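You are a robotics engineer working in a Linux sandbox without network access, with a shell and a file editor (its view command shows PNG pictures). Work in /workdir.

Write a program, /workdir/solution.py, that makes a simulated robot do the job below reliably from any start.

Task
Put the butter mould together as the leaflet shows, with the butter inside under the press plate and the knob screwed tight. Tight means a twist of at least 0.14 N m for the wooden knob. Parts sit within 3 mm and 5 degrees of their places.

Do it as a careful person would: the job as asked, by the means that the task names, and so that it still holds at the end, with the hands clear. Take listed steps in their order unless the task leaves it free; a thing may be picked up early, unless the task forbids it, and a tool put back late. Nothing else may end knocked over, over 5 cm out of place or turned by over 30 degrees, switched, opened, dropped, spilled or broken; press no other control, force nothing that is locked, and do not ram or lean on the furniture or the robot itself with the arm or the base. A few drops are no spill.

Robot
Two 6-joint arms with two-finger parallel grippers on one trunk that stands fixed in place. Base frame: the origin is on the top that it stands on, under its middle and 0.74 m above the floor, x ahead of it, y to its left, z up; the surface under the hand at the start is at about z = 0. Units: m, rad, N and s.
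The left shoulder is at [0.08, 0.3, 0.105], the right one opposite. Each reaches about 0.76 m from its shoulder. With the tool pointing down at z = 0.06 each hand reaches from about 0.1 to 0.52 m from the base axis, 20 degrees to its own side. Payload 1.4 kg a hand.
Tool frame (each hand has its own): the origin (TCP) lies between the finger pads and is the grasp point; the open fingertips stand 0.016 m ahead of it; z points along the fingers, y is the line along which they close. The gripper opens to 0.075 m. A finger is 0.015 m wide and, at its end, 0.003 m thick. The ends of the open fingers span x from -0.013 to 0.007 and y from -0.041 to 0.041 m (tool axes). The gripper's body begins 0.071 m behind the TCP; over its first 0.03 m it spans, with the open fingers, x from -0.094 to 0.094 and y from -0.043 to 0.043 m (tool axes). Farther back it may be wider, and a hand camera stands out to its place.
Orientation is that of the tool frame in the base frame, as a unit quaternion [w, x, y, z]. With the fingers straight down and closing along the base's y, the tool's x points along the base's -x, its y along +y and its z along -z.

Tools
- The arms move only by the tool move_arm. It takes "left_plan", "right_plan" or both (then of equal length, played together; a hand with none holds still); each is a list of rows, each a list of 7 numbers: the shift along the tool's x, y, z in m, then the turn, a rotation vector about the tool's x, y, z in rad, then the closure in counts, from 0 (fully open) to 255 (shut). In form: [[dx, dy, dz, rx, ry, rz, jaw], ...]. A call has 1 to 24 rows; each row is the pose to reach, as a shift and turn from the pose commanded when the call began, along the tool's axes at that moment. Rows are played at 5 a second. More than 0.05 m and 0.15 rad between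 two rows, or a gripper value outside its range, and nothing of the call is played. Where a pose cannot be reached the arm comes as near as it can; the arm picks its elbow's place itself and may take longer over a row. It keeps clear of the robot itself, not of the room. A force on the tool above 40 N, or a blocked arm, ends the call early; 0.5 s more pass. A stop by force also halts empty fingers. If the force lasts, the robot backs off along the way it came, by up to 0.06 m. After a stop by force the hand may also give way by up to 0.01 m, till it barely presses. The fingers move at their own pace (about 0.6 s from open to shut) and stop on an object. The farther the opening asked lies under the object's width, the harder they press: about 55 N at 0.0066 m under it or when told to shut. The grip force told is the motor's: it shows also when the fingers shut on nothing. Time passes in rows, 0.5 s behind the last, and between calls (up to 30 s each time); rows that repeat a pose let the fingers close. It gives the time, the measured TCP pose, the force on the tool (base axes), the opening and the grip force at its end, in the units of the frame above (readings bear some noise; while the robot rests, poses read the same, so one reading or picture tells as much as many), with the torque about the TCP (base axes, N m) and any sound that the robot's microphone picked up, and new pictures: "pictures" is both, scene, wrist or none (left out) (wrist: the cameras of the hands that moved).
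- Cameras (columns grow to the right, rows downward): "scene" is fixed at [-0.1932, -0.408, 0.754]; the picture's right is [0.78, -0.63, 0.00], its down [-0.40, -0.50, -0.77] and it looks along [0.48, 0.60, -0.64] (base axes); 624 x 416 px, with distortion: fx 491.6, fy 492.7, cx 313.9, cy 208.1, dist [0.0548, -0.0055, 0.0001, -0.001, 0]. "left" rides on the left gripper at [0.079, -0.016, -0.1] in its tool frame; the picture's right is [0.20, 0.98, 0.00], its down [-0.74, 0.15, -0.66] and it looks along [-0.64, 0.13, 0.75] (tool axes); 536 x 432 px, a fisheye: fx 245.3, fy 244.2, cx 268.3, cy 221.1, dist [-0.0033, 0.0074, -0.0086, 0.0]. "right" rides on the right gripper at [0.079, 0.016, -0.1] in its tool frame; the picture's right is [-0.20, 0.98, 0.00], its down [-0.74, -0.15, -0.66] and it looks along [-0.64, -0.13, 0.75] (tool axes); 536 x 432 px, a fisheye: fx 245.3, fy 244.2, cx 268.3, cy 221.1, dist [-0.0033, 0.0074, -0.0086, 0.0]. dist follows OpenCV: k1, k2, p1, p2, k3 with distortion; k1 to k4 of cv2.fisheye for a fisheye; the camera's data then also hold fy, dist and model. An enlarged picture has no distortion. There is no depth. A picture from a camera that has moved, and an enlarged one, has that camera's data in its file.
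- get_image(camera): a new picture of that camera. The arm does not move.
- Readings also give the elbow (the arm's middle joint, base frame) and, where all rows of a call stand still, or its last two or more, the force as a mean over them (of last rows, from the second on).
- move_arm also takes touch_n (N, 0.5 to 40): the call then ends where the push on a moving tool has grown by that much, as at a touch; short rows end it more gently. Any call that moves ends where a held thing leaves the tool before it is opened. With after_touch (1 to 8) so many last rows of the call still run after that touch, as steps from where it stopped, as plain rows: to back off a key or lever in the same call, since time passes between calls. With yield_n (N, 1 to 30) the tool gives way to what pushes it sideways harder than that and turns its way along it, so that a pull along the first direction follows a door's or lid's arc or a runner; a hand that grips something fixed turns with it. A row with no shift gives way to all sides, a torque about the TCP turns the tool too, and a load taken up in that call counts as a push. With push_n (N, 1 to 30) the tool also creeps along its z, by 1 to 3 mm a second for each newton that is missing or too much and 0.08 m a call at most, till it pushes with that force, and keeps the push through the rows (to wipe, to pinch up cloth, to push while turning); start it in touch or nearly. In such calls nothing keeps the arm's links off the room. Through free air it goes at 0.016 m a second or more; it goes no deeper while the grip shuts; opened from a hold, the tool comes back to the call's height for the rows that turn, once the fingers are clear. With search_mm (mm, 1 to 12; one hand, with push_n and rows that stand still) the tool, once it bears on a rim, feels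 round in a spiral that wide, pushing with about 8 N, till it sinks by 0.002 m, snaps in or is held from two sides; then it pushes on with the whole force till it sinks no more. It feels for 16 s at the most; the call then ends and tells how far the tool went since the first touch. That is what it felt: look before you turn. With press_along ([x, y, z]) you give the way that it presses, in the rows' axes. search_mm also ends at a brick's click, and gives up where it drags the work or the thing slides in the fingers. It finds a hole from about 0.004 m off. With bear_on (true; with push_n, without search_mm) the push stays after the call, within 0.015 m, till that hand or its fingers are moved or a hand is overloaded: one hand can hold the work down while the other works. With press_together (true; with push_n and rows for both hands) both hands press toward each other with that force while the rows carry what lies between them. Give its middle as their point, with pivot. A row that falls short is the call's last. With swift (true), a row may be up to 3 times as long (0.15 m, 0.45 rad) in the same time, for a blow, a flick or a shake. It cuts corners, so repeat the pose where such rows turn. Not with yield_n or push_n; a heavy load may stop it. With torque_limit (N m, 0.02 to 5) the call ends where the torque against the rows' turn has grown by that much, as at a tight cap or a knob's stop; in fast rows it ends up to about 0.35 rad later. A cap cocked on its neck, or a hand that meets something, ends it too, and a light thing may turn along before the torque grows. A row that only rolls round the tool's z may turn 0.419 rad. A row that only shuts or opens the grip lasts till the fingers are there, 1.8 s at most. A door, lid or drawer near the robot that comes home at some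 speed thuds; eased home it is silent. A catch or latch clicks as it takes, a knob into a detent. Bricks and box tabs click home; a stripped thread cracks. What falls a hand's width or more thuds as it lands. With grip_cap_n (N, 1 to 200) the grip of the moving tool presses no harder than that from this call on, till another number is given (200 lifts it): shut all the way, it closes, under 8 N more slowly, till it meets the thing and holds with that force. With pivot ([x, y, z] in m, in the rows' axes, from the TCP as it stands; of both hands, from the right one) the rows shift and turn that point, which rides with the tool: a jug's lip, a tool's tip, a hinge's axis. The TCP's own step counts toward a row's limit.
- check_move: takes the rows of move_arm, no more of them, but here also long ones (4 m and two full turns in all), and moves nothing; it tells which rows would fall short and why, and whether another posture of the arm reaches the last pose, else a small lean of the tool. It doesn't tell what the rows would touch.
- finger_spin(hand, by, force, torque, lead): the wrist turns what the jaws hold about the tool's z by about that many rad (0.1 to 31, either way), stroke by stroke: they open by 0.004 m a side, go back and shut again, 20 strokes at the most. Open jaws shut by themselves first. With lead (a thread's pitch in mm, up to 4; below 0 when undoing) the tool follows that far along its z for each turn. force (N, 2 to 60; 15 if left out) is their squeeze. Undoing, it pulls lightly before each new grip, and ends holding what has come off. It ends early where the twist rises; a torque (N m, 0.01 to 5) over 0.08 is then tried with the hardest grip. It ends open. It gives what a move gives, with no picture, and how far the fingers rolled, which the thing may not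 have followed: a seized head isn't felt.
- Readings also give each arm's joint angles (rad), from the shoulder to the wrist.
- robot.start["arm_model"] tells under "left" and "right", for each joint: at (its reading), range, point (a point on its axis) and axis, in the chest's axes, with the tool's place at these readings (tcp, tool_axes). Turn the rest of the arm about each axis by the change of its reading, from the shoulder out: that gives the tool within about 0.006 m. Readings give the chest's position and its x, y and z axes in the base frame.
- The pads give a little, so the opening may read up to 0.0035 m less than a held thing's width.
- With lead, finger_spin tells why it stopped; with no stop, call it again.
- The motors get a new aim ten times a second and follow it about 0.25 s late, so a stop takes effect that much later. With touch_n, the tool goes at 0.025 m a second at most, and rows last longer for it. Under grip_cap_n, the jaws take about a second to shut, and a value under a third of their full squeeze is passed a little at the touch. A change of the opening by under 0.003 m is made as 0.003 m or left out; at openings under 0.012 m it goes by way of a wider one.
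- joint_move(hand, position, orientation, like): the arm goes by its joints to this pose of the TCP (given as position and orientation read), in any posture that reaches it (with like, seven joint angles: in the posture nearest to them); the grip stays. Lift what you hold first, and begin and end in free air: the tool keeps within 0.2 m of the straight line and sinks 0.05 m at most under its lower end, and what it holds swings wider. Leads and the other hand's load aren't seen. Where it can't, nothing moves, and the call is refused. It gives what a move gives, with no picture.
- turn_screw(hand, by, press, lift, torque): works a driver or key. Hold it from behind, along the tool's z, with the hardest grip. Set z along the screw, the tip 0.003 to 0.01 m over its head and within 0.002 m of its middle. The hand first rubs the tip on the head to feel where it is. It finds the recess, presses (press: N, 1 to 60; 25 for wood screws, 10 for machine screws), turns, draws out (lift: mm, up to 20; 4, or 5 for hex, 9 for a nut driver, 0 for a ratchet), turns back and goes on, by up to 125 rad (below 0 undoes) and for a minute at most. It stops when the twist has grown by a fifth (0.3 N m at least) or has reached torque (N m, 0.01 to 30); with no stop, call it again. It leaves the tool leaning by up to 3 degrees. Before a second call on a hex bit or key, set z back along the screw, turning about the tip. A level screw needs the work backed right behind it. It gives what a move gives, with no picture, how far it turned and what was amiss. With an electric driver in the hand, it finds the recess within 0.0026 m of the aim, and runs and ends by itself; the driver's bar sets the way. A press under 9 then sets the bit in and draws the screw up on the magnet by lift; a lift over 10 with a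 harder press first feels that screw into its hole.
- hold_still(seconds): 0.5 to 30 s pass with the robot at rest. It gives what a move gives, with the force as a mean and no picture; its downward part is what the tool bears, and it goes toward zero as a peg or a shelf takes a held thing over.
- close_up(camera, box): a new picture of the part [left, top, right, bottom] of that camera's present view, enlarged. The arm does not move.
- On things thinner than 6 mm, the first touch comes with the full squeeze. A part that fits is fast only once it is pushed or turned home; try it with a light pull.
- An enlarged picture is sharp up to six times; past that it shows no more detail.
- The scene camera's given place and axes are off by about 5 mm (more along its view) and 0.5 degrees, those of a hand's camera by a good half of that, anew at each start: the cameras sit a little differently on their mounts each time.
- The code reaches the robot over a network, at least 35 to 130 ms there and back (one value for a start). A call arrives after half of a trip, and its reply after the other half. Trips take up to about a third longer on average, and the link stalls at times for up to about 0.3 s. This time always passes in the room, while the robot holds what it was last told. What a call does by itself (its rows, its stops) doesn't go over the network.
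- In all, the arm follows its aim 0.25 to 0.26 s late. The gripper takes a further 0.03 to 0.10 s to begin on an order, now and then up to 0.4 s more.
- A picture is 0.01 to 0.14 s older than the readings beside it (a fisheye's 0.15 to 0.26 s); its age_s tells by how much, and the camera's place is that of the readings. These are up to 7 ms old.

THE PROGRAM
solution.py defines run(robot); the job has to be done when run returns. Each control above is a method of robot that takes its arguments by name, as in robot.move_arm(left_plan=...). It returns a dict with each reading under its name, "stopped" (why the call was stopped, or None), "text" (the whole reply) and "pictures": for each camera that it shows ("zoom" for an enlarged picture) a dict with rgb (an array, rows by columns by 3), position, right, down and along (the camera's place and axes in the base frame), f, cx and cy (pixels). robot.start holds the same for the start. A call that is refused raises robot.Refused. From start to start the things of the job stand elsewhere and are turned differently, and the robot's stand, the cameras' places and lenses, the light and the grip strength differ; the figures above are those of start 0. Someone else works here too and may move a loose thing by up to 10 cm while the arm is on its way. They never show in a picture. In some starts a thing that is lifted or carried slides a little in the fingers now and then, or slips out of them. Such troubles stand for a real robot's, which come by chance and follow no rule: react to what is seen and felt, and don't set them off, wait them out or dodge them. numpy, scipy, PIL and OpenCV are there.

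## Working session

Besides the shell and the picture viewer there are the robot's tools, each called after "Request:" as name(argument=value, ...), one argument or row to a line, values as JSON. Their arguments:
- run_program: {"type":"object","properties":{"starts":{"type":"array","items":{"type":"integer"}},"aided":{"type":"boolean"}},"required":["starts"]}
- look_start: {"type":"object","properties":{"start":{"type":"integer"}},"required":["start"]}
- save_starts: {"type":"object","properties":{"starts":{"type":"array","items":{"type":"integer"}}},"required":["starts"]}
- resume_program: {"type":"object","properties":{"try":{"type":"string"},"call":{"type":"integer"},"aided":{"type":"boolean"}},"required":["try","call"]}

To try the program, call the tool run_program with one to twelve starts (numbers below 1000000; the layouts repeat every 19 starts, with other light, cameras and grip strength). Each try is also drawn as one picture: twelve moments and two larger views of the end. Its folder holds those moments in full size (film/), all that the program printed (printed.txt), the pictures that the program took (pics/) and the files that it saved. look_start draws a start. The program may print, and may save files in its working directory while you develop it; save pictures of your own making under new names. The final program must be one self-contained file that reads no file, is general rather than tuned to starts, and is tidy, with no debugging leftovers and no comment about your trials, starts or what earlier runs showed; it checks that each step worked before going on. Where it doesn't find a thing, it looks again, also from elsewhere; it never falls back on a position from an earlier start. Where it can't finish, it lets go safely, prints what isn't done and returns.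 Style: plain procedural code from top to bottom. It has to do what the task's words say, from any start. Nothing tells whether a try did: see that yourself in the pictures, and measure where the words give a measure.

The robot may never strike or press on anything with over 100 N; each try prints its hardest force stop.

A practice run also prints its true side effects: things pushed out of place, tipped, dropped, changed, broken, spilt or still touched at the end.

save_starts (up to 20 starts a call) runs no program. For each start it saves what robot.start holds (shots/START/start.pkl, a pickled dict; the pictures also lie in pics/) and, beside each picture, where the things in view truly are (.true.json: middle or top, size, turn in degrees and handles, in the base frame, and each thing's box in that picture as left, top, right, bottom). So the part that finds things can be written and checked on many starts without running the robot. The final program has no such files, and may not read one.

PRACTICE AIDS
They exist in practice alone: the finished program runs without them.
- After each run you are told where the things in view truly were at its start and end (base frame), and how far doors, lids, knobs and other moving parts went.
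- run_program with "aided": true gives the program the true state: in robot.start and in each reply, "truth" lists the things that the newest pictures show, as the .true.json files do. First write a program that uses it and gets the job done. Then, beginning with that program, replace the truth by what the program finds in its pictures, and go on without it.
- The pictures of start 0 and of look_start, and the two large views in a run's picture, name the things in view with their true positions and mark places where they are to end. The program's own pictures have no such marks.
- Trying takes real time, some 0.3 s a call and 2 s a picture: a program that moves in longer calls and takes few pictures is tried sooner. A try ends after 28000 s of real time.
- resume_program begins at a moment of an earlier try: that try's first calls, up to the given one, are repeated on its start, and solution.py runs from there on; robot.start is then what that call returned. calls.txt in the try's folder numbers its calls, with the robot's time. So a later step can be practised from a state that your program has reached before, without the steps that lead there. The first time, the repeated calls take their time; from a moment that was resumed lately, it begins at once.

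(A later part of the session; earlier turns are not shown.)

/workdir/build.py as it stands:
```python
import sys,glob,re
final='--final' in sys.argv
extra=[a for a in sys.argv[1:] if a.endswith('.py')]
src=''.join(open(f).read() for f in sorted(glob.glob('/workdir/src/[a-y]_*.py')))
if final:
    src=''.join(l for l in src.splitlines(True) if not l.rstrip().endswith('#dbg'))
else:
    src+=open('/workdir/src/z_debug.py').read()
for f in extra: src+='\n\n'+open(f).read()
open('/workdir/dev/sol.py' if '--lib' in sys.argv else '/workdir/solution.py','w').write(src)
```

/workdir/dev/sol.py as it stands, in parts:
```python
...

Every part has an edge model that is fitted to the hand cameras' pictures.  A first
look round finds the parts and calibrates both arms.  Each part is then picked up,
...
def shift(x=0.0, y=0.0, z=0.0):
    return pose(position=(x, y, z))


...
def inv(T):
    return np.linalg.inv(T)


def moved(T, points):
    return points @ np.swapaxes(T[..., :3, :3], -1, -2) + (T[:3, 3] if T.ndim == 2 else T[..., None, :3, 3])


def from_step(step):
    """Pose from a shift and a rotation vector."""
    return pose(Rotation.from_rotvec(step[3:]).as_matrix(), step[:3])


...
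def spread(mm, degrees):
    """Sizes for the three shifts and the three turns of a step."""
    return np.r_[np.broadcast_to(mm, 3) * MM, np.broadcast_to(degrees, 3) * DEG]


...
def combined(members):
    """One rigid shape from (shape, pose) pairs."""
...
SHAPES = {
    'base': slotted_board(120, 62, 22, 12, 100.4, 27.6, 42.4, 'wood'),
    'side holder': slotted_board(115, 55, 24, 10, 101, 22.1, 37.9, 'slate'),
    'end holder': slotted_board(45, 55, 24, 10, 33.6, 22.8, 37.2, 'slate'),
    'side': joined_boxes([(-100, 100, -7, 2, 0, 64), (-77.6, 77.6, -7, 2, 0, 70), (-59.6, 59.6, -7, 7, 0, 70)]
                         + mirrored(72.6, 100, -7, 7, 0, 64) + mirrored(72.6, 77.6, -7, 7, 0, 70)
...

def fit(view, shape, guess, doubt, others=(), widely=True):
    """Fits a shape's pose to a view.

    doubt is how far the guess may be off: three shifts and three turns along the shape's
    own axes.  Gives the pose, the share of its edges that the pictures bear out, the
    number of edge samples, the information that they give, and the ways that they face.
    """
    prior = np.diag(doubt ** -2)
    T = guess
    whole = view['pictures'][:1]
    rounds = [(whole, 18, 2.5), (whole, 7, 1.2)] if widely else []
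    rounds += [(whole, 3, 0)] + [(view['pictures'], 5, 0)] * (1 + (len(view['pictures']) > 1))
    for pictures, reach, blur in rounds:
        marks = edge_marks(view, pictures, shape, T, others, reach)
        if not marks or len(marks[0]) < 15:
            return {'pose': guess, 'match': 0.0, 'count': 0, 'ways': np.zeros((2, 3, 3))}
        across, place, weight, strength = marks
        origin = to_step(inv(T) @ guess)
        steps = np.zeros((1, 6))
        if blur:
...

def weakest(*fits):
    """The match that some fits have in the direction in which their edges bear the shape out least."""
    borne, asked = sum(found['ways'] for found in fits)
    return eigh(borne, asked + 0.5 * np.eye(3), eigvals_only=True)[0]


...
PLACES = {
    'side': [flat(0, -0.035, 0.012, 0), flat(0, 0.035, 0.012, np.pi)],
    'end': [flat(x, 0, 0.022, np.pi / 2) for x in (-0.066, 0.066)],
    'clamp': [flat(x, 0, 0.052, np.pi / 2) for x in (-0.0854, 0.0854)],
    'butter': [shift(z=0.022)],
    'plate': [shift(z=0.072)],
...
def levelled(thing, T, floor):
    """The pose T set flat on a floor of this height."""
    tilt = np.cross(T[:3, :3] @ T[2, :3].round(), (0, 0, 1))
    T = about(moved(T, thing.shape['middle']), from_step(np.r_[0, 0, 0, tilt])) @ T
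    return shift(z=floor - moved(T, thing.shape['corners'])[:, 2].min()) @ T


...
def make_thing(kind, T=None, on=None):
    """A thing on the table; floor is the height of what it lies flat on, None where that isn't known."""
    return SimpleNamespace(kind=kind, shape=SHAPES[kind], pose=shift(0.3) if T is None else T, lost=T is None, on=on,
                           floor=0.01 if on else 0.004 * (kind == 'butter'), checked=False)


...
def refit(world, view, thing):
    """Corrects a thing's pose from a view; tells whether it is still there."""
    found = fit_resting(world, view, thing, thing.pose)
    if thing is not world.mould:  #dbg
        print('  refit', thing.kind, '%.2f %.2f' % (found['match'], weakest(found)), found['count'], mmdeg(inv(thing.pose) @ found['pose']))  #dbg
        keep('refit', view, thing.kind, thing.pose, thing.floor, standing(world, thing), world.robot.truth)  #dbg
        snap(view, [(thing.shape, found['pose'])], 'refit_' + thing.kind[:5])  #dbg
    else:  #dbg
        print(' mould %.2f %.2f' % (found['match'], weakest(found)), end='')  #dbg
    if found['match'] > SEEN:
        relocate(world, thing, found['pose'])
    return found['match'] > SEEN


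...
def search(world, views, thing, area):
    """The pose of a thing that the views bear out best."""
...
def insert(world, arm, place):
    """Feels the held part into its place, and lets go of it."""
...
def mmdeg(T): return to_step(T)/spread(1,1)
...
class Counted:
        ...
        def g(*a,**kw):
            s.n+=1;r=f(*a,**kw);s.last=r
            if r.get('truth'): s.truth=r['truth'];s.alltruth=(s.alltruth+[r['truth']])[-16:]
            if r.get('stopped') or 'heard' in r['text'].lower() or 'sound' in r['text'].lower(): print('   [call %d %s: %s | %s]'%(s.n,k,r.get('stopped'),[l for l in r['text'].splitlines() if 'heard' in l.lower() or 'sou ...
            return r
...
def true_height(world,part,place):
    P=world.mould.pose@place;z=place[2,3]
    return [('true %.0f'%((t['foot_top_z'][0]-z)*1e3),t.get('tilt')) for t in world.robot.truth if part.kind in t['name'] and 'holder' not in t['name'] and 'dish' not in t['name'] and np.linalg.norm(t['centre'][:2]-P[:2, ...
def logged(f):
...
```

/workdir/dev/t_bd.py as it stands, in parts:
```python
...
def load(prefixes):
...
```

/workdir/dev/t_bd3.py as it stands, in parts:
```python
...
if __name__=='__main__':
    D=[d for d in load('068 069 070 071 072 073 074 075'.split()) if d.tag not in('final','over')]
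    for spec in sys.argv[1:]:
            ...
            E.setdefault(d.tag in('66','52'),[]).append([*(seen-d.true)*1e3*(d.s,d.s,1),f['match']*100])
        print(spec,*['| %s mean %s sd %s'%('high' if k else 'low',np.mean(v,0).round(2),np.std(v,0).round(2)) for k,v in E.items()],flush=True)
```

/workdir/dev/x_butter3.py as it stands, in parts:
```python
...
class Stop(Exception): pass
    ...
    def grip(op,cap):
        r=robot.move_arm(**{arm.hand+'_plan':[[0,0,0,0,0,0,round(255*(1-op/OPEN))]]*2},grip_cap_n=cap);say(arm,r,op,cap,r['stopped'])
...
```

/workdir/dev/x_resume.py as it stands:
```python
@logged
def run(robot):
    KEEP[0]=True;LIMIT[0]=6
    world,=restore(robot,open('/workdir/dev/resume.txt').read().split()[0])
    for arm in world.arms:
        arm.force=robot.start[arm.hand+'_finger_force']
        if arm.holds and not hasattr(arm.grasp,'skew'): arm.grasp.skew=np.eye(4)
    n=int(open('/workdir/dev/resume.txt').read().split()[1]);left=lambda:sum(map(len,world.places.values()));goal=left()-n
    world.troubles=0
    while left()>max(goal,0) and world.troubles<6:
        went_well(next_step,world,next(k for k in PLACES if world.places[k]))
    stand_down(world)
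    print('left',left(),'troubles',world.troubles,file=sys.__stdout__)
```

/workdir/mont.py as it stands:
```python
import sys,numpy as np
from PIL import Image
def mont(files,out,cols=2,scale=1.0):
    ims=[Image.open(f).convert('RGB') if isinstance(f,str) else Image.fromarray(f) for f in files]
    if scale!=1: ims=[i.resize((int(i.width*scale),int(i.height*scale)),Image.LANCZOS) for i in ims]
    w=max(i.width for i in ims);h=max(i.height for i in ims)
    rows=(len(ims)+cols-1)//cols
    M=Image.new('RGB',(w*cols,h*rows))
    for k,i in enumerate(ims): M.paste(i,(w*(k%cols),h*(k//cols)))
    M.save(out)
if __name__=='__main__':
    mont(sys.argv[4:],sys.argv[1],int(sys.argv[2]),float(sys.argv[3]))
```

View /workdir/pics/m.jpg

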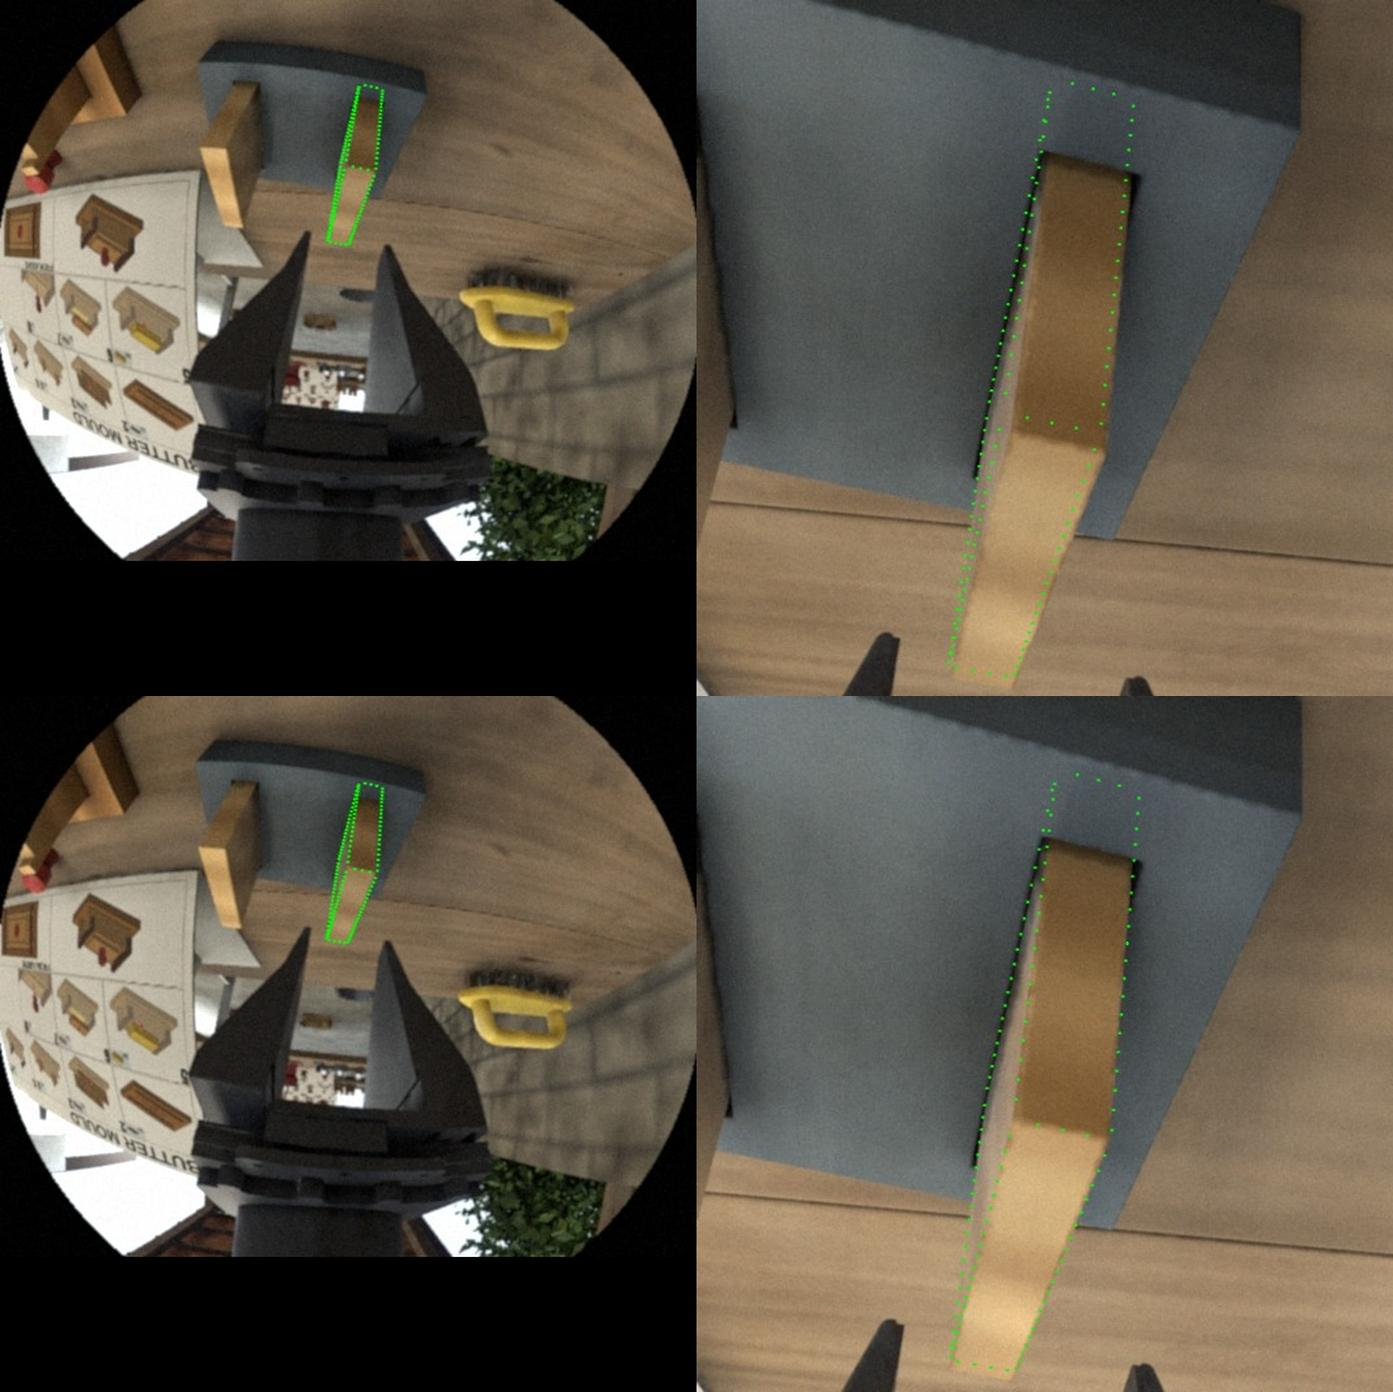

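```bash
cd /workdir/dev && cat t_pres2.py | head -40; cat ../runs/06[0-4]_*/full.txt ../runs/05[0-9]_*/full.txt | grep -a -o 'refit [a-z]* \(holder \)\?[0-9.]*' | awk '{k=$2; if($3=="holder"){k=k"H";v=$4}else v=$3; a[k]=a[k]" "v} END{for(k in a) print k, a[k]}' | python3 -c "
import sys,numpy as np
for l in sys.stdin:
    k,*v=l.split();v=np.sort(np.array(v,float));print(k,len(v),v[:14],np.median(v))"
```

```text
import pickle,numpy as np
np.set_printoptions(precision=2,suppress=True,linewidth=200)
R=pickle.load(open('pres0.pkl','rb'))+pickle.load(open('pres1.pkl','rb'))
for k in sorted({r[1] for r in R}):
    P=np.array([r[4:] for r in R if r[1]==k and r[2]]);N=np.array([r[3:] for r in R if r[1]==k and not r[2]])
    print(k,len(P),len(N))
    for j,n in enumerate(('zoom','a','b')): print('  ',n,'pos',np.percentile(P[:,j],[0,10,50]),'neg',np.percentile(N[:,j+1],[50,90,97,100]))
    print(N[np.argsort(-N[:,2])[:4]]*[1000,1,1,1])
end 141 [0.1  0.11 0.23 0.27 0.27 0.27 0.27 0.29 0.29 0.3  0.3  0.31 0.31 0.31] 0.42
side 144 [0.42 0.43 0.44 0.46 0.47 0.47 0.48 0.48 0.49 0.49 0.49 0.49 0.49 0.5 ] 0.59
sideH 62 [0.43 0.45 0.47 0.48 0.48 0.49 0.5  0.51 0.52 0.52 0.52 0.53 0.54 0.55] 0.655
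plate 88 [0.02 0.09 0.17 0.41 0.42 0.43 0.51 0.51 0.52 0.52 0.52 0.52 0.52 0.53] 0.61
butter 88 [0.24 0.39 0.4  0.41 0.46 0.46 0.47 0.48 0.49 0.49 0.5  0.5  0.5  0.5 ] 0.6
endH 70 [0.31 0.51 0.53 0.55 0.59 0.59 0.59 0.59 0.6  0.61 0.61 0.63 0.63 0.63] 0.68
knob 87 [0.22 0.38 0.43 0.44 0.46 0.47 0.47 0.48 0.49 0.49 0.49 0.49 0.51 0.51] 0.58
clamp 163 [0.34 0.36 0.39 0.4  0.4  0.41 0.41 0.42 0.42 0.42 0.42 0.43 0.43 0.43] 0.52
```

```bash
cd /workdir && python3 build.py --lib && cd dev && cat > t_end.py <<'EOF'
import sys,glob,pickle,os,re
sys.path.insert(0,'/workdir/dev')
from sol import *
import sol
sys.modules['solution']=sol
np.set_printoptions(precision=2)
src=open('sol.py').read();i=src.index('def fit(');j=src.index('def weakest');base=src[i:j]
def variant(a,b):
    assert a in base;g=dict(vars(sol));exec(base.replace(a,b),g);return g['fit']
fitZ=variant("rounds += [(whole, 3, 0)] + ","rounds += [(whole, 3, 0)] + [(view['pictures'], 12, 2)] * (len(view['pictures']) > 1) + ")
files=sorted(glob.glob('/workdir/runs/06[04]_*/k*_refit.pkl')+glob.glob('/workdir/runs/05[6-9]_*/k*_refit.pkl'))[int(sys.argv[1])::2]
R=[]
for f in files:
    view,kind,T,floor,others,truth=pickle.load(open(f,'rb'))
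    th=make_thing(kind);S=th.shape;up=abs(T[2,:3])>.7
    if floor is None: d=spread(np.where(up,.3,3),2);G=T
    else: d=spread(np.where(up,1.5,3),np.where(up,1.3,.5));G=levelled(th,T,floor)
    d2=spread(np.where(up,2,3),1.5)
    a=fit(view,S,G,d,others)
    if a['match']>.45 and np.random.rand()>.1: continue
    r=[a,fit(view,S,G,d2,others),fitZ(view,S,G,d,others),fitZ(view,S,G,d2,others),fit(dict(view,pictures=view['pictures'][:1]),S,G,d,others)]
    R.append((f[14:],kind,[x['match'] for x in r]))
pickle.dump(R,open('end%s.pkl'%sys.argv[1],'wb'))
EOF
(python3 t_end.py 0 & python3 t_end.py 1; wait); python3 - <<'EOF'
import pickle,numpy as np
np.set_printoptions(precision=2,suppress=True)
R=pickle.load(open('end0.pkl','rb'))+pickle.load(open('end1.pkl','rb'))
for r in sorted(R,key=lambda r:r[2][0])[:26]: print(r[0],r[1],np.array(r[2]))
for k in sorted({r[1] for r in R}): print(k,np.mean([r[2] for r in R if r[1]==k],0))
EOF
```

```text
064_start59/k049_refit.pkl plate [0.02 0.02 0.02 0.02 0.03]
064_start63/k054_refit.pkl plate [0.07 0.09 0.09 0.08 0.11]
058_start41/k021_refit.pkl end [0.1  0.1  0.29 0.29 0.42]
064_start60/k019_refit.pkl end [0.11 0.13 0.31 0.31 0.38]
064_start65/k048_refit.pkl plate [0.17 0.17 0.03 0.17 0.06]
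058_start39/k060_refit.pkl knob [0.22 0.25 0.61 0.61 0.72]
059_start50/k025_refit.pkl end [0.24 0.23 0.24 0.24 0.26]
064_start64/k055_refit.pkl butter [0.24 0.25 0.25 0.25 0.33]
064_start60/k022_refit.pkl end [0.27 0.31 0.31 0.31 0.37]
059_start50/k026_refit.pkl end [0.27 0.26 0.27 0.27 0.3 ]
059_start50/k018_refit.pkl end [0.27 0.27 0.27 0.27 0.33]
064_start60/k023_refit.pkl end [0.28 0.32 0.28 0.28 0.36]
064_start60/k024_refit.pkl end [0.28 0.27 0.28 0.28 0.4 ]
059_start50/k019_refit.pkl end [0.29 0.29 0.28 0.29 0.38]
064_start60/k037_refit.pkl end [0.29 0.29 0.3  0.3  0.35]
058_start41/k034_refit.pkl end [0.3  0.31 0.3  0.31 0.44]
058_start41/k025_refit.pkl end [0.31 0.31 0.31 0.31 0.41]
064_start57/k019_refit.pkl end [0.31 0.31 0.31 0.32 0.52]
064_start60/k036_refit.pkl end [0.32 0.32 0.32 0.32 0.42]
064_start60/k018_refit.pkl end holder [0.32 0.31 0.52 0.52 0.59]
058_start40/k025_refit.pkl end [0.32 0.32 0.32 0.33 0.43]
064_start63/k016_refit.pkl end [0.32 0.32 0.33 0.33 0.38]
058_start40/k018_refit.pkl end [0.33 0.33 0.33 0.33 0.42]
064_start57/k026_refit.pkl end [0.33 0.33 0.35 0.35 0.51]
064_start64/k023_refit.pkl end [0.34 0.45 0.36 0.45 0.62]
059_start44/k018_refit.pkl end [0.34 0.34 0.34 0.34 0.4 ]
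butter [0.51 0.51 0.52 0.53 0.55]
clamp [0.46 0.49 0.48 0.52 0.45]
end [0.38 0.38 0.39 0.39 0.49]
end holder [0.63 0.63 0.65 0.65 0.65]
knob [0.51 0.5  0.56 0.56 0.65]
plate [0.51 0.51 0.5  0.51 0.54]
side [0.58 0.59 0.58 0.6  0.58]
side holder [0.48 0.49 0.48 0.49 0.42]
```

```bash
cd /workdir/dev && cat > t_z.py <<'EOF'
import sys,glob,pickle,os,re,time
sys.path.insert(0,'/workdir/dev')
from sol import *
import sol
sys.modules['solution']=sol
np.set_printoptions(precision=2)
src=open('sol.py').read();i=src.index('def fit(');j=src.index('def weakest');base=src[i:j]
def variant(a,b):
    assert a in base;g=dict(vars(sol));exec(base.replace(a,b),g);return g['fit']
fitZ=variant("rounds += [(whole, 3, 0)] + ","rounds += [(whole, 3, 0)] + [(view['pictures'], 12, 2)] * (len(view['pictures']) > 1) + ")
files=sorted(glob.glob('/workdir/runs/064_*/k*_work.pkl'))[int(sys.argv[1])::4]
R=[]
for f in files:
    view,kind,shape,M,place,P,truth=pickle.load(open(f,'rb'))
    S=SHAPES[kind];th=make_thing('base');th.shape=shape
    hand=view['screens'][0][1];grip=inv(hand)@P
    across=abs(grip[1,:3])>.7;d=spread(np.where(across,.5,3),np.where(across,3,.3))
    P0=P@from_step(np.random.randn(6)*d*.4);M0=levelled(th,M@shift(*np.random.randn(3)*.001),0)
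    row=[f[14:],kind]
    for F in (fit,fitZ):
        t=time.time();a=F(view,S,P0,d,[(shape,M)]);b=F(view,shape,M0,spread((3,3,1.5),(.5,.5,1.3)),[(S,P)])
        row+=[a['match'],b['match'],moved(inv(M@place)@P,S['corners'])-moved(inv(b['pose']@place)@a['pose'],S['corners']),time.time()-t]
    R.append(row)
pickle.dump(R,open('z%s.pkl'%sys.argv[1],'wb'))
EOF
(python3 t_z.py 0 & python3 t_z.py 1; wait); python3 - <<'EOF'
import pickle,numpy as np
np.set_printoptions(precision=2,suppress=True)
R=pickle.load(open('z0.pkl','rb'))+pickle.load(open('z1.pkl','rb'))
for k in sorted({r[1] for r in R}):
    A=np.array([[r[2],r[6],r[3],r[7],abs(r[4]).max()*1e3,abs(r[8]).max()*1e3,abs(r[4]-r[8]).max()*1e3,r[5],r[9]] for r in R if r[1]==k])
    print(k,len(A),A.mean(0),'max',A.max(0)[4:7])
for r in sorted(R,key=lambda r:-abs(r[4]-r[8]).max())[:10]: print(r[0],r[1],np.array([r[2],r[6],r[3],r[7]]),abs(r[4]).max(0)*1e3,abs(r[8]).max(0)*1e3)
EOF
```

```text
butter 24 [0.58 0.59 0.51 0.52 0.54 1.38 1.27 0.75 0.32] max [2.65 3.42 3.3 ]
clamp 47 [0.59 0.6  0.59 0.59 0.24 0.5  0.54 0.78 0.43] max [4.37 4.87 4.77]
end 34 [0.57 0.57 0.56 0.56 0.26 0.6  0.57 0.79 0.42] max [2.38 1.51 2.88]
knob 14 [0.59 0.59 0.54 0.54 0.07 0.38 0.35 0.93 0.44] max [0.16 1.73 1.69]
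plate 22 [0.53 0.54 0.5  0.51 1.32 1.63 0.63 0.81 0.48] max [8.45 8.85 2.18]
side 38 [0.5  0.5  0.69 0.69 0.34 0.67 0.48 0.85 0.48] max [3.42 3.68 3.02]
064_start58/k031_work.pkl clamp [0.39 0.55 0.59 0.59] [1.82 1.01 4.37] [0.35 0.08 0.62]
064_start57/k052_work.pkl clamp [0.59 0.59 0.56 0.61] [0.11 0.04 0.23] [2.3  0.74 4.62]
064_start57/k041_work.pkl clamp [0.57 0.57 0.54 0.57] [0.14 0.12 0.31] [1.96 0.6  4.87]
064_start57/k044_work.pkl clamp [0.57 0.57 0.56 0.57] [0.14 0.11 0.43] [1.54 0.61 3.88]
064_start56/k049_work.pkl butter [0.52 0.57 0.53 0.52] [0.12 0.42 0.41] [1.61 0.48 2.88]
064_start57/k073_work.pkl butter [0.51 0.52 0.44 0.47] [0.22 0.16 0.59] [1.11 0.78 2.7 ]
064_start57/k074_work.pkl butter [0.45 0.45 0.43 0.45] [0.36 0.12 1.18] [0.59 0.64 3.28]
064_start67/k006_work.pkl side [0.54 0.56 0.75 0.75] [0.08 0.08 0.28] [1.2  0.51 2.76]
064_start57/k027_work.pkl end [0.48 0.49 0.45 0.45] [1.27 0.38 2.38] [0.63 0.38 0.91]
064_start58/k046_work.pkl butter [0.6  0.63 0.41 0.54] [0.16 0.07 0.64] [0.9  0.23 3.42]
```

```bash
cd /workdir && echo "064_start57/trouble183 1" > dev/resume.txt && python3 build.py dev/x_resume.py && python3 mont.py pics/m.jpg 1 1 runs/064_start57/v041_work_clamp.jpg runs/064_start57/v052_work_clamp.jpg
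```

```text
(no output)
```

Request:
resume_program(
  try="064_start57",
  call=183,
  aided=true,
)

```text
start 57: the program ran to its end; ended at 406 s after 29 calls; force stops 0; side effects: none; picture: runs/076_start57/film.png
truly, at the start (base frame, m): mould base middle [0.387, 0.336, 0.011], turned 26.0 degrees; mould side middle [0.215, 0.617, 0.045], turned 66.0 degrees; mould end middle [0.447, 0.556, 0.04], turned -102.0 degrees; mould clamp middle [0.165, 0.265, 0.02], turned -169.0 degrees; mould side middle [0.269, 0.592, 0.045], turned 66.0 degrees; mould end middle [0.435, 0.497, 0.04], turned -102.0 degrees; mould clamp middle [0.536, -0.099, 0.02], turned -16.0 degrees; butter block middle [0.44, 0.036, 0.029], turned -90.0 degrees; press plate middle [0.373, -0.167, 0.016], turned 59.0 degrees; wooden knob middle [0.139, -0.062, 0.019], turned -21.0 degrees; leaflet middle [0.644, 0.272, 0.133], turned -88.0 degrees; end holder middle [0.441, 0.526, 0.012], turned -102.0 degrees; butter dish middle [0.44, 0.036, 0.005], turned -90.0 degrees; side holder middle [0.242, 0.605, 0.012], turned -114.0 degrees
truly, at the end (base frame, m): mould base middle [0.387, 0.336, 0.011], turned 26.0 degrees; mould side middle [0.371, 0.367, 0.047], turned -153.0 degrees; mould end middle [0.328, 0.307, 0.052], turned -153.0 degrees; mould clamp middle [0.31, 0.298, 0.072], turned 26.0 degrees; mould side middle [0.402, 0.305, 0.047], turned 26.0 degrees; mould end middle [0.446, 0.366, 0.052], turned -154.0 degrees; mould clamp middle [0.536, -0.099, 0.02], turned -16.0 degrees; butter block middle [0.44, 0.036, 0.029], turned -90.0 degrees; press plate middle [0.373, -0.167, 0.016], turned 59.0 degrees; wooden knob middle [0.139,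 -0.062, 0.019], turned -21.0 degrees; side holder middle [0.242, 0.605, 0.012], turned -114.0 degrees; end holder middle [0.441, 0.526, 0.012], turned -102.0 degrees
left 4 troubles 0
```

View /workdir/pics/m.jpg

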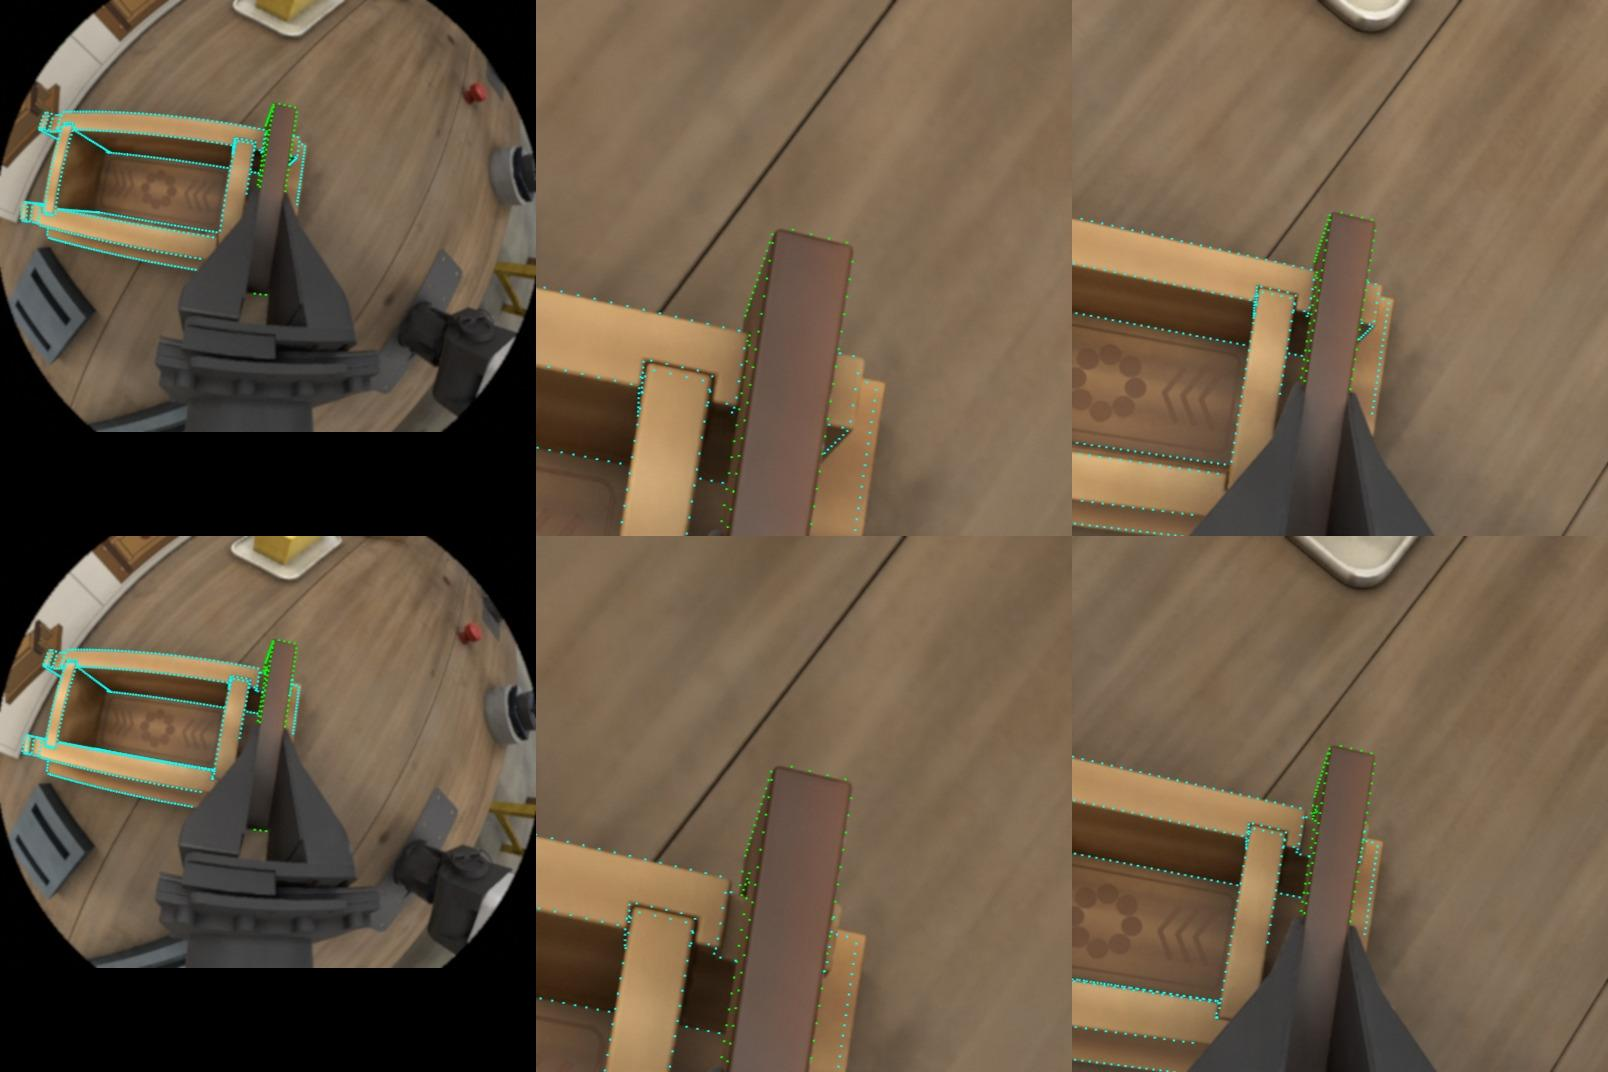

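```bash
cd /workdir && grep -a 'TRIAL\|INSPECT\|pick' runs/076_start57/full.txt | cut -c1-150; cd dev && cat > t_bd4.py <<'EOF'
from t_bd import *
np.set_printoptions(precision=2)
src=open('sol.py').read();i=src.index('def fit(');j=src.index('def weakest');base=src[i:j]
def variant(a,b):
    assert a in base;g=dict(vars(sol));exec(base.replace(a,b),g);return g['fit']
F={'old':fit}
for r,b in((12,2),(16,2.5),(9,1.6)): F['z%d'%r]=variant("rounds += [(whole, 3, 0)] + ","rounds += [(whole, 3, 0)] + [(view['pictures'], %d, %g)] * (len(view['pictures']) > 1) + "%(r,b))
D=[d for d in load('068 069 070 071 072 073 074 075'.split()) if d.tag not in('final','over')]
S=SHAPES['butter'];th=make_thing('base')
for name in sys.argv[1:]:
    E={}
    for d in D:
        th.shape=d.shape
        f=F[name](d.view,S,d.P,spread((3,.5,3),(.3,3,.3)),[(d.shape,d.M)])
        m=F[name](d.view,d.shape,levelled(th,d.M,0),spread((3,3,1.5),(.5,.5,1.3)),[(S,f['pose'])])
        seen=moved(inv(m['pose'])@f['pose'],np.array([0,0,.025]))
        E.setdefault(d.tag in('66','52'),[]).append([*(seen-d.true)*1e3*(d.s,d.s,1),f['match']*100,m['match']*100])
    print(name,*['| %s mean %s sd %s'%('high' if k else 'low',np.mean(v,0).round(2),np.std(v,0)[:3].round(2)) for k,v in E.items()],flush=True)
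EOF
(python3 t_bd4.py old z9 > o1.txt & python3 t_bd4.py z12 z16 > o2.txt; wait); cat o1.txt o2.txt
```

```text
pick clamp left pitch 0.7 width 0.014 
TRIAL clamp True 2.6 [ 1.7  0.   1.7  0.1 -1.   0.4] [('true 0', 2)]
INSPECT clamp 0.51 165 2.9 [ 0.2  0.   2.3 -0.2  0.7  0. ] [('true 0', 0)]
old | high mean [-0.05  0.05  0.5  58.83 54.58] sd [0.72 0.6  0.89] | low mean [-0.61 -0.03  0.58 62.58 53.13] sd [0.88 0.59 0.88]
z9 | high mean [-0.15  0.05  0.51 59.74 54.02] sd [1.1  0.59 1.09] | low mean [-0.71 -0.06  0.47 63.82 53.35] sd [0.88 0.58 0.9 ]
z12 | high mean [-0.18  0.03  0.5  59.96 54.31] sd [1.08 0.6  1.12] | low mean [-0.74 -0.06  0.46 63.9  53.33] sd [0.92 0.58 0.92]
z16 | high mean [-0.28  0.01  0.46 59.62 54.43] sd [1.11 0.6  1.13] | low mean [-0.76 -0.05  0.5  63.85 53.39] sd [0.94 0.58 0.91]
```

```bash
cd /workdir/dev && cat > t_z2.py <<'EOF'
import sys,glob,pickle,os,re,time
sys.path.insert(0,'/workdir/dev')
from sol import *
import sol
sys.modules['solution']=sol
np.set_printoptions(precision=1)
src=open('sol.py').read();i=src.index('def fit(');j=src.index('def weakest');base=src[i:j]
def variant(a,b):
    assert a in base;g=dict(vars(sol));exec(base.replace(a,b),g);return g['fit']
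fitZ=variant("rounds += [(whole, 3, 0)] + ","rounds += [(whole, 3, 0)] + [(view['pictures'], 12, 2)] * (len(view['pictures']) > 1) + ")
files=sorted(glob.glob('/workdir/runs/076_*/k*_work.pkl')+glob.glob('/workdir/runs/076_*/k*_insp.pkl'))+sorted(glob.glob('/workdir/runs/064_start57/k0[345]*_work.pkl'))
for f in files:
    view,kind,shape,M,place,P,truth=pickle.load(open(f,'rb'))
    if kind!='clamp': continue
    S=SHAPES[kind];th=make_thing('base');th.shape=shape
    hand=view['screens'][0][1];grip=inv(hand)@P
    across=abs(grip[1,:3])>.7;d=spread(np.where(across,.5,3),np.where(across,3,.3))
    o=[]
    for F in (fit,fitZ,fitZ):
        a=F(view,S,P,d,[(shape,M)]);b=F(view,shape,levelled(th,M,0),spread((3,3,1.5),(.5,.5,1.3)),[(S,P)])
        o+=['%.2f %.2f'%(a['match'],b['match']),mmdeg(inv(b['pose']@place)@a['pose'])[:3],'Mz %.1f'%(b['pose'][2,3]*1e3),'|']
    print(f[14:34],*o,[t['foot_top_z'][0] for t in truth if 'clamp' in t['name']])
EOF
python3 t_z2.py
```

```text
076_start57/k003_wor 0.52 0.59 [ 7.7  1.2 46.8] Mz -1.7 | 0.52 0.60 [ 7.7  1.2 46.8] Mz -1.7 | 0.52 0.59 [ 7.7  1.1 46.8] Mz -1.7 | [0.093, 0.0]
076_start57/k004_wor 0.53 0.61 [ 3.9 -0.3 42.4] Mz -2.3 | 0.53 0.61 [ 3.9 -0.3 42.4] Mz -2.3 | 0.53 0.61 [ 3.9 -0.3 42.4] Mz -2.3 | [0.089, 0.0]
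076_start57/k005_wor 0.54 0.58 [1.5 0.3 1.8] Mz -3.4 | 0.54 0.58 [1.6 0.2 1.5] Mz -3.1 | 0.54 0.58 [1.6 0.2 1.5] Mz -3.0 | [0.052, 0.0]
076_start57/k006_ins 0.52 0.58 [0.2 0.1 2.3] Mz -3.9 | 0.52 0.58 [0.2 0.1 2.3] Mz -3.8 | 0.52 0.58 [0.2 0.1 2.3] Mz -3.8 | [0.052, 0.0]
064_start57/k036_wor 0.54 0.61 [ 7.6  1.  47.4] Mz -2.0 | 0.54 0.61 [ 7.6  1.  47.3] Mz -1.9 | 0.54 0.61 [ 7.6  1.  47.3] Mz -1.8 | []
064_start57/k037_wor 0.59 0.61 [ 4.3  0.2 43.3] Mz -1.7 | 0.59 0.61 [ 4.3  0.2 43.2] Mz -1.6 | 0.59 0.61 [ 4.4  0.2 43.2] Mz -1.5 | []
064_start57/k038_wor 0.58 0.57 [ 0.7 -0.4  4.5] Mz -4.2 | 0.58 0.56 [ 1.8 -0.1  1.3] Mz -2.1 | 0.58 0.56 [ 1.8 -0.1  1.3] Mz -2.0 | []
064_start57/k039_wor 0.58 0.60 [ 6.2 -1.  37.1] Mz -0.9 | 0.57 0.60 [ 6.1 -1.  37.1] Mz -0.8 | 0.58 0.59 [ 6.2 -1.  37.1] Mz -0.8 | []
064_start57/k040_wor 0.58 0.59 [ 5.  -0.2 43.5] Mz -1.5 | 0.58 0.59 [ 5.  -0.2 43.5] Mz -1.5 | 0.58 0.59 [ 5.  -0.2 43.5] Mz -1.5 | []
064_start57/k041_wor 0.57 0.54 [0.8 0.1 5.4] Mz -4.5 | 0.57 0.57 [2.1 0.5 1.5] Mz -2.0 | 0.57 0.57 [2.1 0.5 1.5] Mz -2.0 | []
064_start57/k042_wor 0.55 0.60 [ 6.7  0.9 37.2] Mz -1.3 | 0.55 0.60 [ 6.6  0.9 37.3] Mz -1.3 | 0.55 0.60 [ 6.6  0.9 37.3] Mz -1.4 | []
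064_start57/k043_wor 0.55 0.60 [ 5.2 -1.2 41.9] Mz -1.3 | 0.54 0.60 [ 5.2 -1.2 41.9] Mz -1.4 | 0.54 0.60 [ 5.2 -1.2 41.9] Mz -1.3 | []
064_start57/k044_wor 0.57 0.56 [0.5 0.3 4.9] Mz -4.6 | 0.57 0.58 [1.7 0.6 1.5] Mz -2.5 | 0.57 0.57 [1.6 0.6 1.7] Mz -2.6 | []
064_start57/k045_wor 0.57 0.60 [ 6.3  0.5 39.2] Mz -1.3 | 0.56 0.59 [ 6.3  0.5 39.1] Mz -1.3 | 0.56 0.59 [ 6.3  0.5 39.1] Mz -1.3 | []
064_start57/k046_wor 0.56 0.61 [ 4.6 -1.8 41.7] Mz -1.3 | 0.56 0.61 [ 4.6 -1.8 41.8] Mz -1.3 | 0.56 0.61 [ 4.6 -1.8 41.7] Mz -1.3 | []
064_start57/k047_wor 0.55 0.57 [0.6 0.2 4.9] Mz -4.0 | 0.55 0.56 [1.7 0.7 1.9] Mz -2.3 | 0.55 0.56 [1.7 0.7 1.9] Mz -2.3 | []
064_start57/k048_wor 0.56 0.59 [ 6.   0.2 38.9] Mz -1.1 | 0.56 0.58 [ 6.   0.2 38.9] Mz -1.1 | 0.56 0.58 [ 6.   0.2 38.9] Mz -1.1 | []
064_start57/k049_wor 0.54 0.58 [ 5.6 -0.6 43. ] Mz -1.3 | 0.54 0.58 [ 5.6 -0.6 42.9] Mz -1.2 | 0.54 0.58 [ 5.6 -0.6 43. ] Mz -1.2 | []
064_start57/k050_wor 0.56 0.59 [1.1 0.7 3.2] Mz -3.1 | 0.56 0.60 [1.3 0.6 2.5] Mz -2.3 | 0.56 0.59 [1.3 0.6 2.5] Mz -2.3 | []
064_start57/k051_wor 0.57 0.62 [ 5.1  0.5 41.2] Mz -2.0 | 0.57 0.61 [ 5.1  0.5 41.2] Mz -2.0 | 0.57 0.61 [ 5.1  0.5 41.2] Mz -2.0 | []
064_start57/k052_wor 0.59 0.56 [ 0.6 -3.2 11.7] Mz -4.0 | 0.59 0.61 [ 2.1 -2.7  8.1] Mz -1.9 | 0.58 0.61 [ 2.1 -2.7  8.1] Mz -1.9 | []
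064_start57/k055_wor 0.52 0.49 [ 1.5  0.8 42.8] Mz -1.3 | 0.52 0.49 [ 1.5  0.9 42.9] Mz -1.3 | 0.52 0.49 [ 1.5  0.8 42.9] Mz -1.3 | []
064_start57/k056_wor 0.54 0.52 [ 3.5 -0.9 42.7] Mz -1.1 | 0.55 0.52 [ 3.6 -0.9 42.7] Mz -1.1 | 0.55 0.51 [ 3.6 -0.9 42.7] Mz -1.1 | []
064_start57/k057_wor 0.46 0.50 [ 0.8  0.2 -0.5] Mz -1.9 | 0.46 0.50 [ 0.8  0.2 -0.4] Mz -2.0 | 0.46 0.50 [ 0.8  0.2 -0.4] Mz -1.9 | []
```

```bash
cd /workdir && python3 - <<'EOF'
import glob,re,numpy as np
np.set_printoptions(precision=2,suppress=True,linewidth=200)
I={}
for f in sorted(glob.glob('runs/064_*/full.txt')+glob.glob('runs/05[89]_*/full.txt')):
    for l in open(f,errors='ignore'):
        if l.startswith('INSPECT'):
            v=list(map(float,re.search(r'\[([^\]]*)\]',l).group(1).split()));I.setdefault(l.split()[1],[]).append(v)
            if '064_start57' in f: print(l.strip()[:90])
for k,v in I.items(): print(k,len(v),'mean',np.mean(v,0),'sd',np.std(v,0),'max',np.abs(v).max(0))
EOF
```

```text
INSPECT side 0.57 275 0.4 [ 0.3 -1.1 -1.  -1.1 -0.7 -0.1] []
INSPECT side 0.56 316 0.1 [-0.2  0.  -0.2 -0.6 -0.1 -0.1] []
INSPECT end 0.43 132 1.4 [0.  0.1 1.3 0.3 0.3 0.1] []
INSPECT end 0.46 152 1.4 [ 0.  -0.2  1.2  0.5  0.3  0.1] []
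INSPECT clamp 0.35 222 -0.7 [ 0.1 -0.1 -0.8 -0.2  0.1 -0.2] []
INSPECT clamp 0.48 197 0.6 [ 0.1  0.8  0.3 -0.1  0.3  0.1] []
INSPECT butter 0.35 205 3.3 [ 0.1  1.1  3.1 -0.3  0.1  0.1] []
INSPECT plate 0.64 266 1.1 [-0.3 -0.5  0.4  0.6  0.4  0.1] []
INSPECT knob 0.51 187 8.0 [ 1.5 -0.4  7.8 -0.4  0.4  0.1] []
INSPECT knob 0.59 187 7.5 [ 0.4 -0.6  7.4 -0.2 -0.3  0.1] []
INSPECT knob 0.51 158 0.1 [  0.7  -0.3  -0.3   0.5  -1.6 108.8] []
side 63 mean [-0.01 -0.2  -0.77 -0.39 -0.06 -0.09] sd [0.65 0.42 0.54 0.56 0.74 0.12] max [1.6 1.1 1.9 1.9 1.3 0.4]
end 60 mean [ 0.    0.06  0.24 -0.11 -0.13  0.04] sd [0.02 0.7  0.57 0.35 0.25 0.21] max [0.1 1.7 1.4 0.9 0.6 0.5]
clamp 60 mean [ 0.01 -0.03 -0.53  0.19  0.04  0.09] sd [0.16 0.49 0.66 0.44 0.26 0.21] max [0.4 1.3 2.8 1.1 0.6 0.6]
butter 30 mean [ 0.    0.55  0.88 -0.15  0.1   0.02] sd [0.13 1.11 1.98 0.22 0.45 0.33] max [0.3 2.7 5.3 0.7 1.  1.3]
plate 30 mean [-0.03 -0.07  0.43  0.08 -0.07 -0.03] sd [0.23 0.5  1.35 0.24 0.52 0.23] max [0.5 1.6 3.8 0.6 1.1 0.5]
knob 94 mean [ 0.17 -0.28  5.48 -0.05  0.02 -4.17] sd [ 1.    0.69  3.56  0.4   0.39 42.96] max [  2.6   1.7  10.7   1.1   1.6 175.2]
```

```bash
cd /workdir/dev && cat > t_bd5.py <<'EOF'
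from t_bd import *
np.set_printoptions(precision=2)
src=open('sol.py').read();i=src.index('def fit(');j=src.index('def weakest');base=src[i:j]
def variant(a,b):
    assert a in base;g=dict(vars(sol));exec(base.replace(a,b),g);return g['fit']
F={'old':fit}
for r,b in((12,2),(16,2.5),(9,1.6)): F['z%d'%r]=variant("rounds += [(whole, 3, 0)] + ","rounds += [(whole, 3, 0)] + [(view['pictures'], %d, %g)] * (len(view['pictures']) > 1) + "%(r,b))
D=[d for d in load('068 069 070 071 072 073 074 075'.split()) if d.tag not in('final','over')]
S=SHAPES['butter'];th=make_thing('base')
NOM=combined([(SHAPES['base'],np.eye(4))]+[(SHAPES[k],T) for k in('side','end','clamp') for T in PLACES[k]])
for name in sys.argv[1:]:
    E={};per={}
    for d in D:
        th.shape=shape=NOM
        f=F[name](d.view,S,d.P,spread((3,.5,3),(.3,3,.3)),[(shape,d.M)])
        m=F[name](d.view,shape,levelled(th,d.M,0),spread((3,3,1.5),(.5,.5,1.3)),[(S,f['pose'])])
        seen=moved(inv(m['pose'])@f['pose'],np.array([0,0,.025]))
        e=[*(seen-d.true)*1e3*(d.s,d.s,1),f['match']*100,m['match']*100]
        E.setdefault(d.tag in('66','52'),[]).append(e)
        if d.tag not in('66','52'): per.setdefault(d.run,[]).append(e)
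    print(name,*['| %s mean %s sd %s'%('high' if k else 'low',np.mean(v,0).round(2),np.std(v,0)[:3].round(2)) for k,v in E.items()],flush=True)
    print(np.array([np.mean(v,0)[:3] for v in per.values()]).T)
EOF
(python3 t_bd5.py old > o1.txt & python3 t_bd5.py z12 > o2.txt; wait); cat o1.txt o2.txt
```

```text
old | high mean [-0.35 -0.04  0.22 59.02 55.4 ] sd [0.76 0.38 0.98] | low mean [-0.91 -0.11  0.52 62.73 53.48] sd [0.84 0.48 0.79]
[[-2.16 -0.28 -1.07 -1.9  -0.05 -1.25  0.14 -0.69]
 [ 0.07  0.14 -0.15 -0.55  0.66 -0.82 -0.22  0.01]
 [ 1.15  0.42  0.37 -0.91  1.11 -0.14  1.5   0.64]]
z12 | high mean [-0.69 -0.05  0.16 60.   55.49] sd [0.83 0.45 0.95] | low mean [-1.06 -0.11  0.38 64.05 53.74] sd [0.9  0.5  0.81]
[[-2.21 -0.29 -1.08 -1.97 -0.18 -2.12  0.02 -0.63]
 [ 0.16  0.19 -0.1  -0.54  0.56 -0.98 -0.2   0.03]
 [ 0.96  0.39  0.28 -0.92  0.95 -0.54  1.53  0.39]]
```

```bash
cd /workdir/dev && sed -e "s/^for name in sys.argv\[1:\]:/for spec in sys.argv[1:]:\n    name,a,b,r=spec.split(',');a,b,r=map(float,(a,b,r));S=joined_boxes([(-a,a,-b,b,25-b,25+b)],'yellow',r)/" -e "s/    print(name,/    print(spec,/" t_bd5.py > t_bd6.py && (python3 t_bd6.py old,56,24,2 old,56,24,1 old,56.5,24.2,3 old,55.5,24,2> o1.txt & python3 t_bd6.py z12,56,24,2 z12,56,24,1 z12,56.5,24.2,3 z12,55.5,24,2 > o2.txt; wait); cat o1.txt o2.txt | grep -v '^ \['
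```

```text
old,56,24,2 | high mean [ 0.68 -0.05  0.39 56.82 55.48] sd [0.76 0.39 1.5 ] | low mean [ 0.03 -0.12  0.81 61.36 53.35] sd [0.84 0.49 0.79]
[[-0.95  0.76 -0.2  -1.12  0.98 -0.38  0.99  0.19]
old,56,24,1 | high mean [ 0.21  0.01 -0.22 55.32 55.46] sd [0.82 0.39 1.23] | low mean [-0.64 -0.14  0.08 60.71 53.1 ] sd [0.9  0.47 0.79]
[[-1.97  0.34 -0.88 -1.63  0.14 -1.17  0.35 -0.33]
old,56.5,24.2,3 | high mean [ 0.29 -0.03  0.18 59.06 55.64] sd [0.74 0.4  1.42] | low mean [-0.26 -0.09  0.68 63.31 53.42] sd [0.9  0.52 0.84]
[[-1.29  0.5  -0.43 -1.48  0.83 -0.75  0.7  -0.16]
old,55.5,24,2 | high mean [ 1.16 -0.05  0.4  55.27 55.42] sd [0.78 0.37 1.7 ] | low mean [ 0.44 -0.14  0.98 60.95 53.33] sd [0.88 0.5  0.79]
[[-0.62  1.21  0.28 -0.73  1.42 -0.1   1.44  0.61]
z12,56,24,2 | high mean [ 0.34 -0.09  0.24 58.86 55.3 ] sd [0.89 0.47 1.31] | low mean [-0.15 -0.12  0.63 62.66 53.71] sd [0.9  0.49 0.81]
[[-1.23  0.75 -0.14 -1.08  0.75 -1.19  0.93  0.02]
z12,56,24,1 | high mean [-0.28 -0.06 -0.48 57.65 55.13] sd [0.97 0.48 1.25] | low mean [-0.81 -0.1  -0.11 62.07 53.6 ] sd [0.99 0.49 0.79]
[[-2.1   0.34 -0.91 -1.87  0.09 -1.86  0.23 -0.36]
z12,56.5,24.2,3 | high mean [-0.03 -0.05  0.14 60.81 55.6 ] sd [0.92 0.48 1.28] | low mean [-0.44 -0.09  0.54 64.24 53.89] sd [0.91 0.53 0.83]
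[[-1.57  0.5  -0.45 -1.46  0.31 -1.32  0.68 -0.22]
z12,55.5,24,2 | high mean [ 0.69 -0.06  0.23 57.95 55.22] sd [0.96 0.49 1.45] | low mean [ 0.29 -0.13  0.83 61.68 53.67] sd [0.93 0.5  0.81]
[[-0.85  1.23  0.3  -0.73  1.12 -0.74  1.41  0.59]
```

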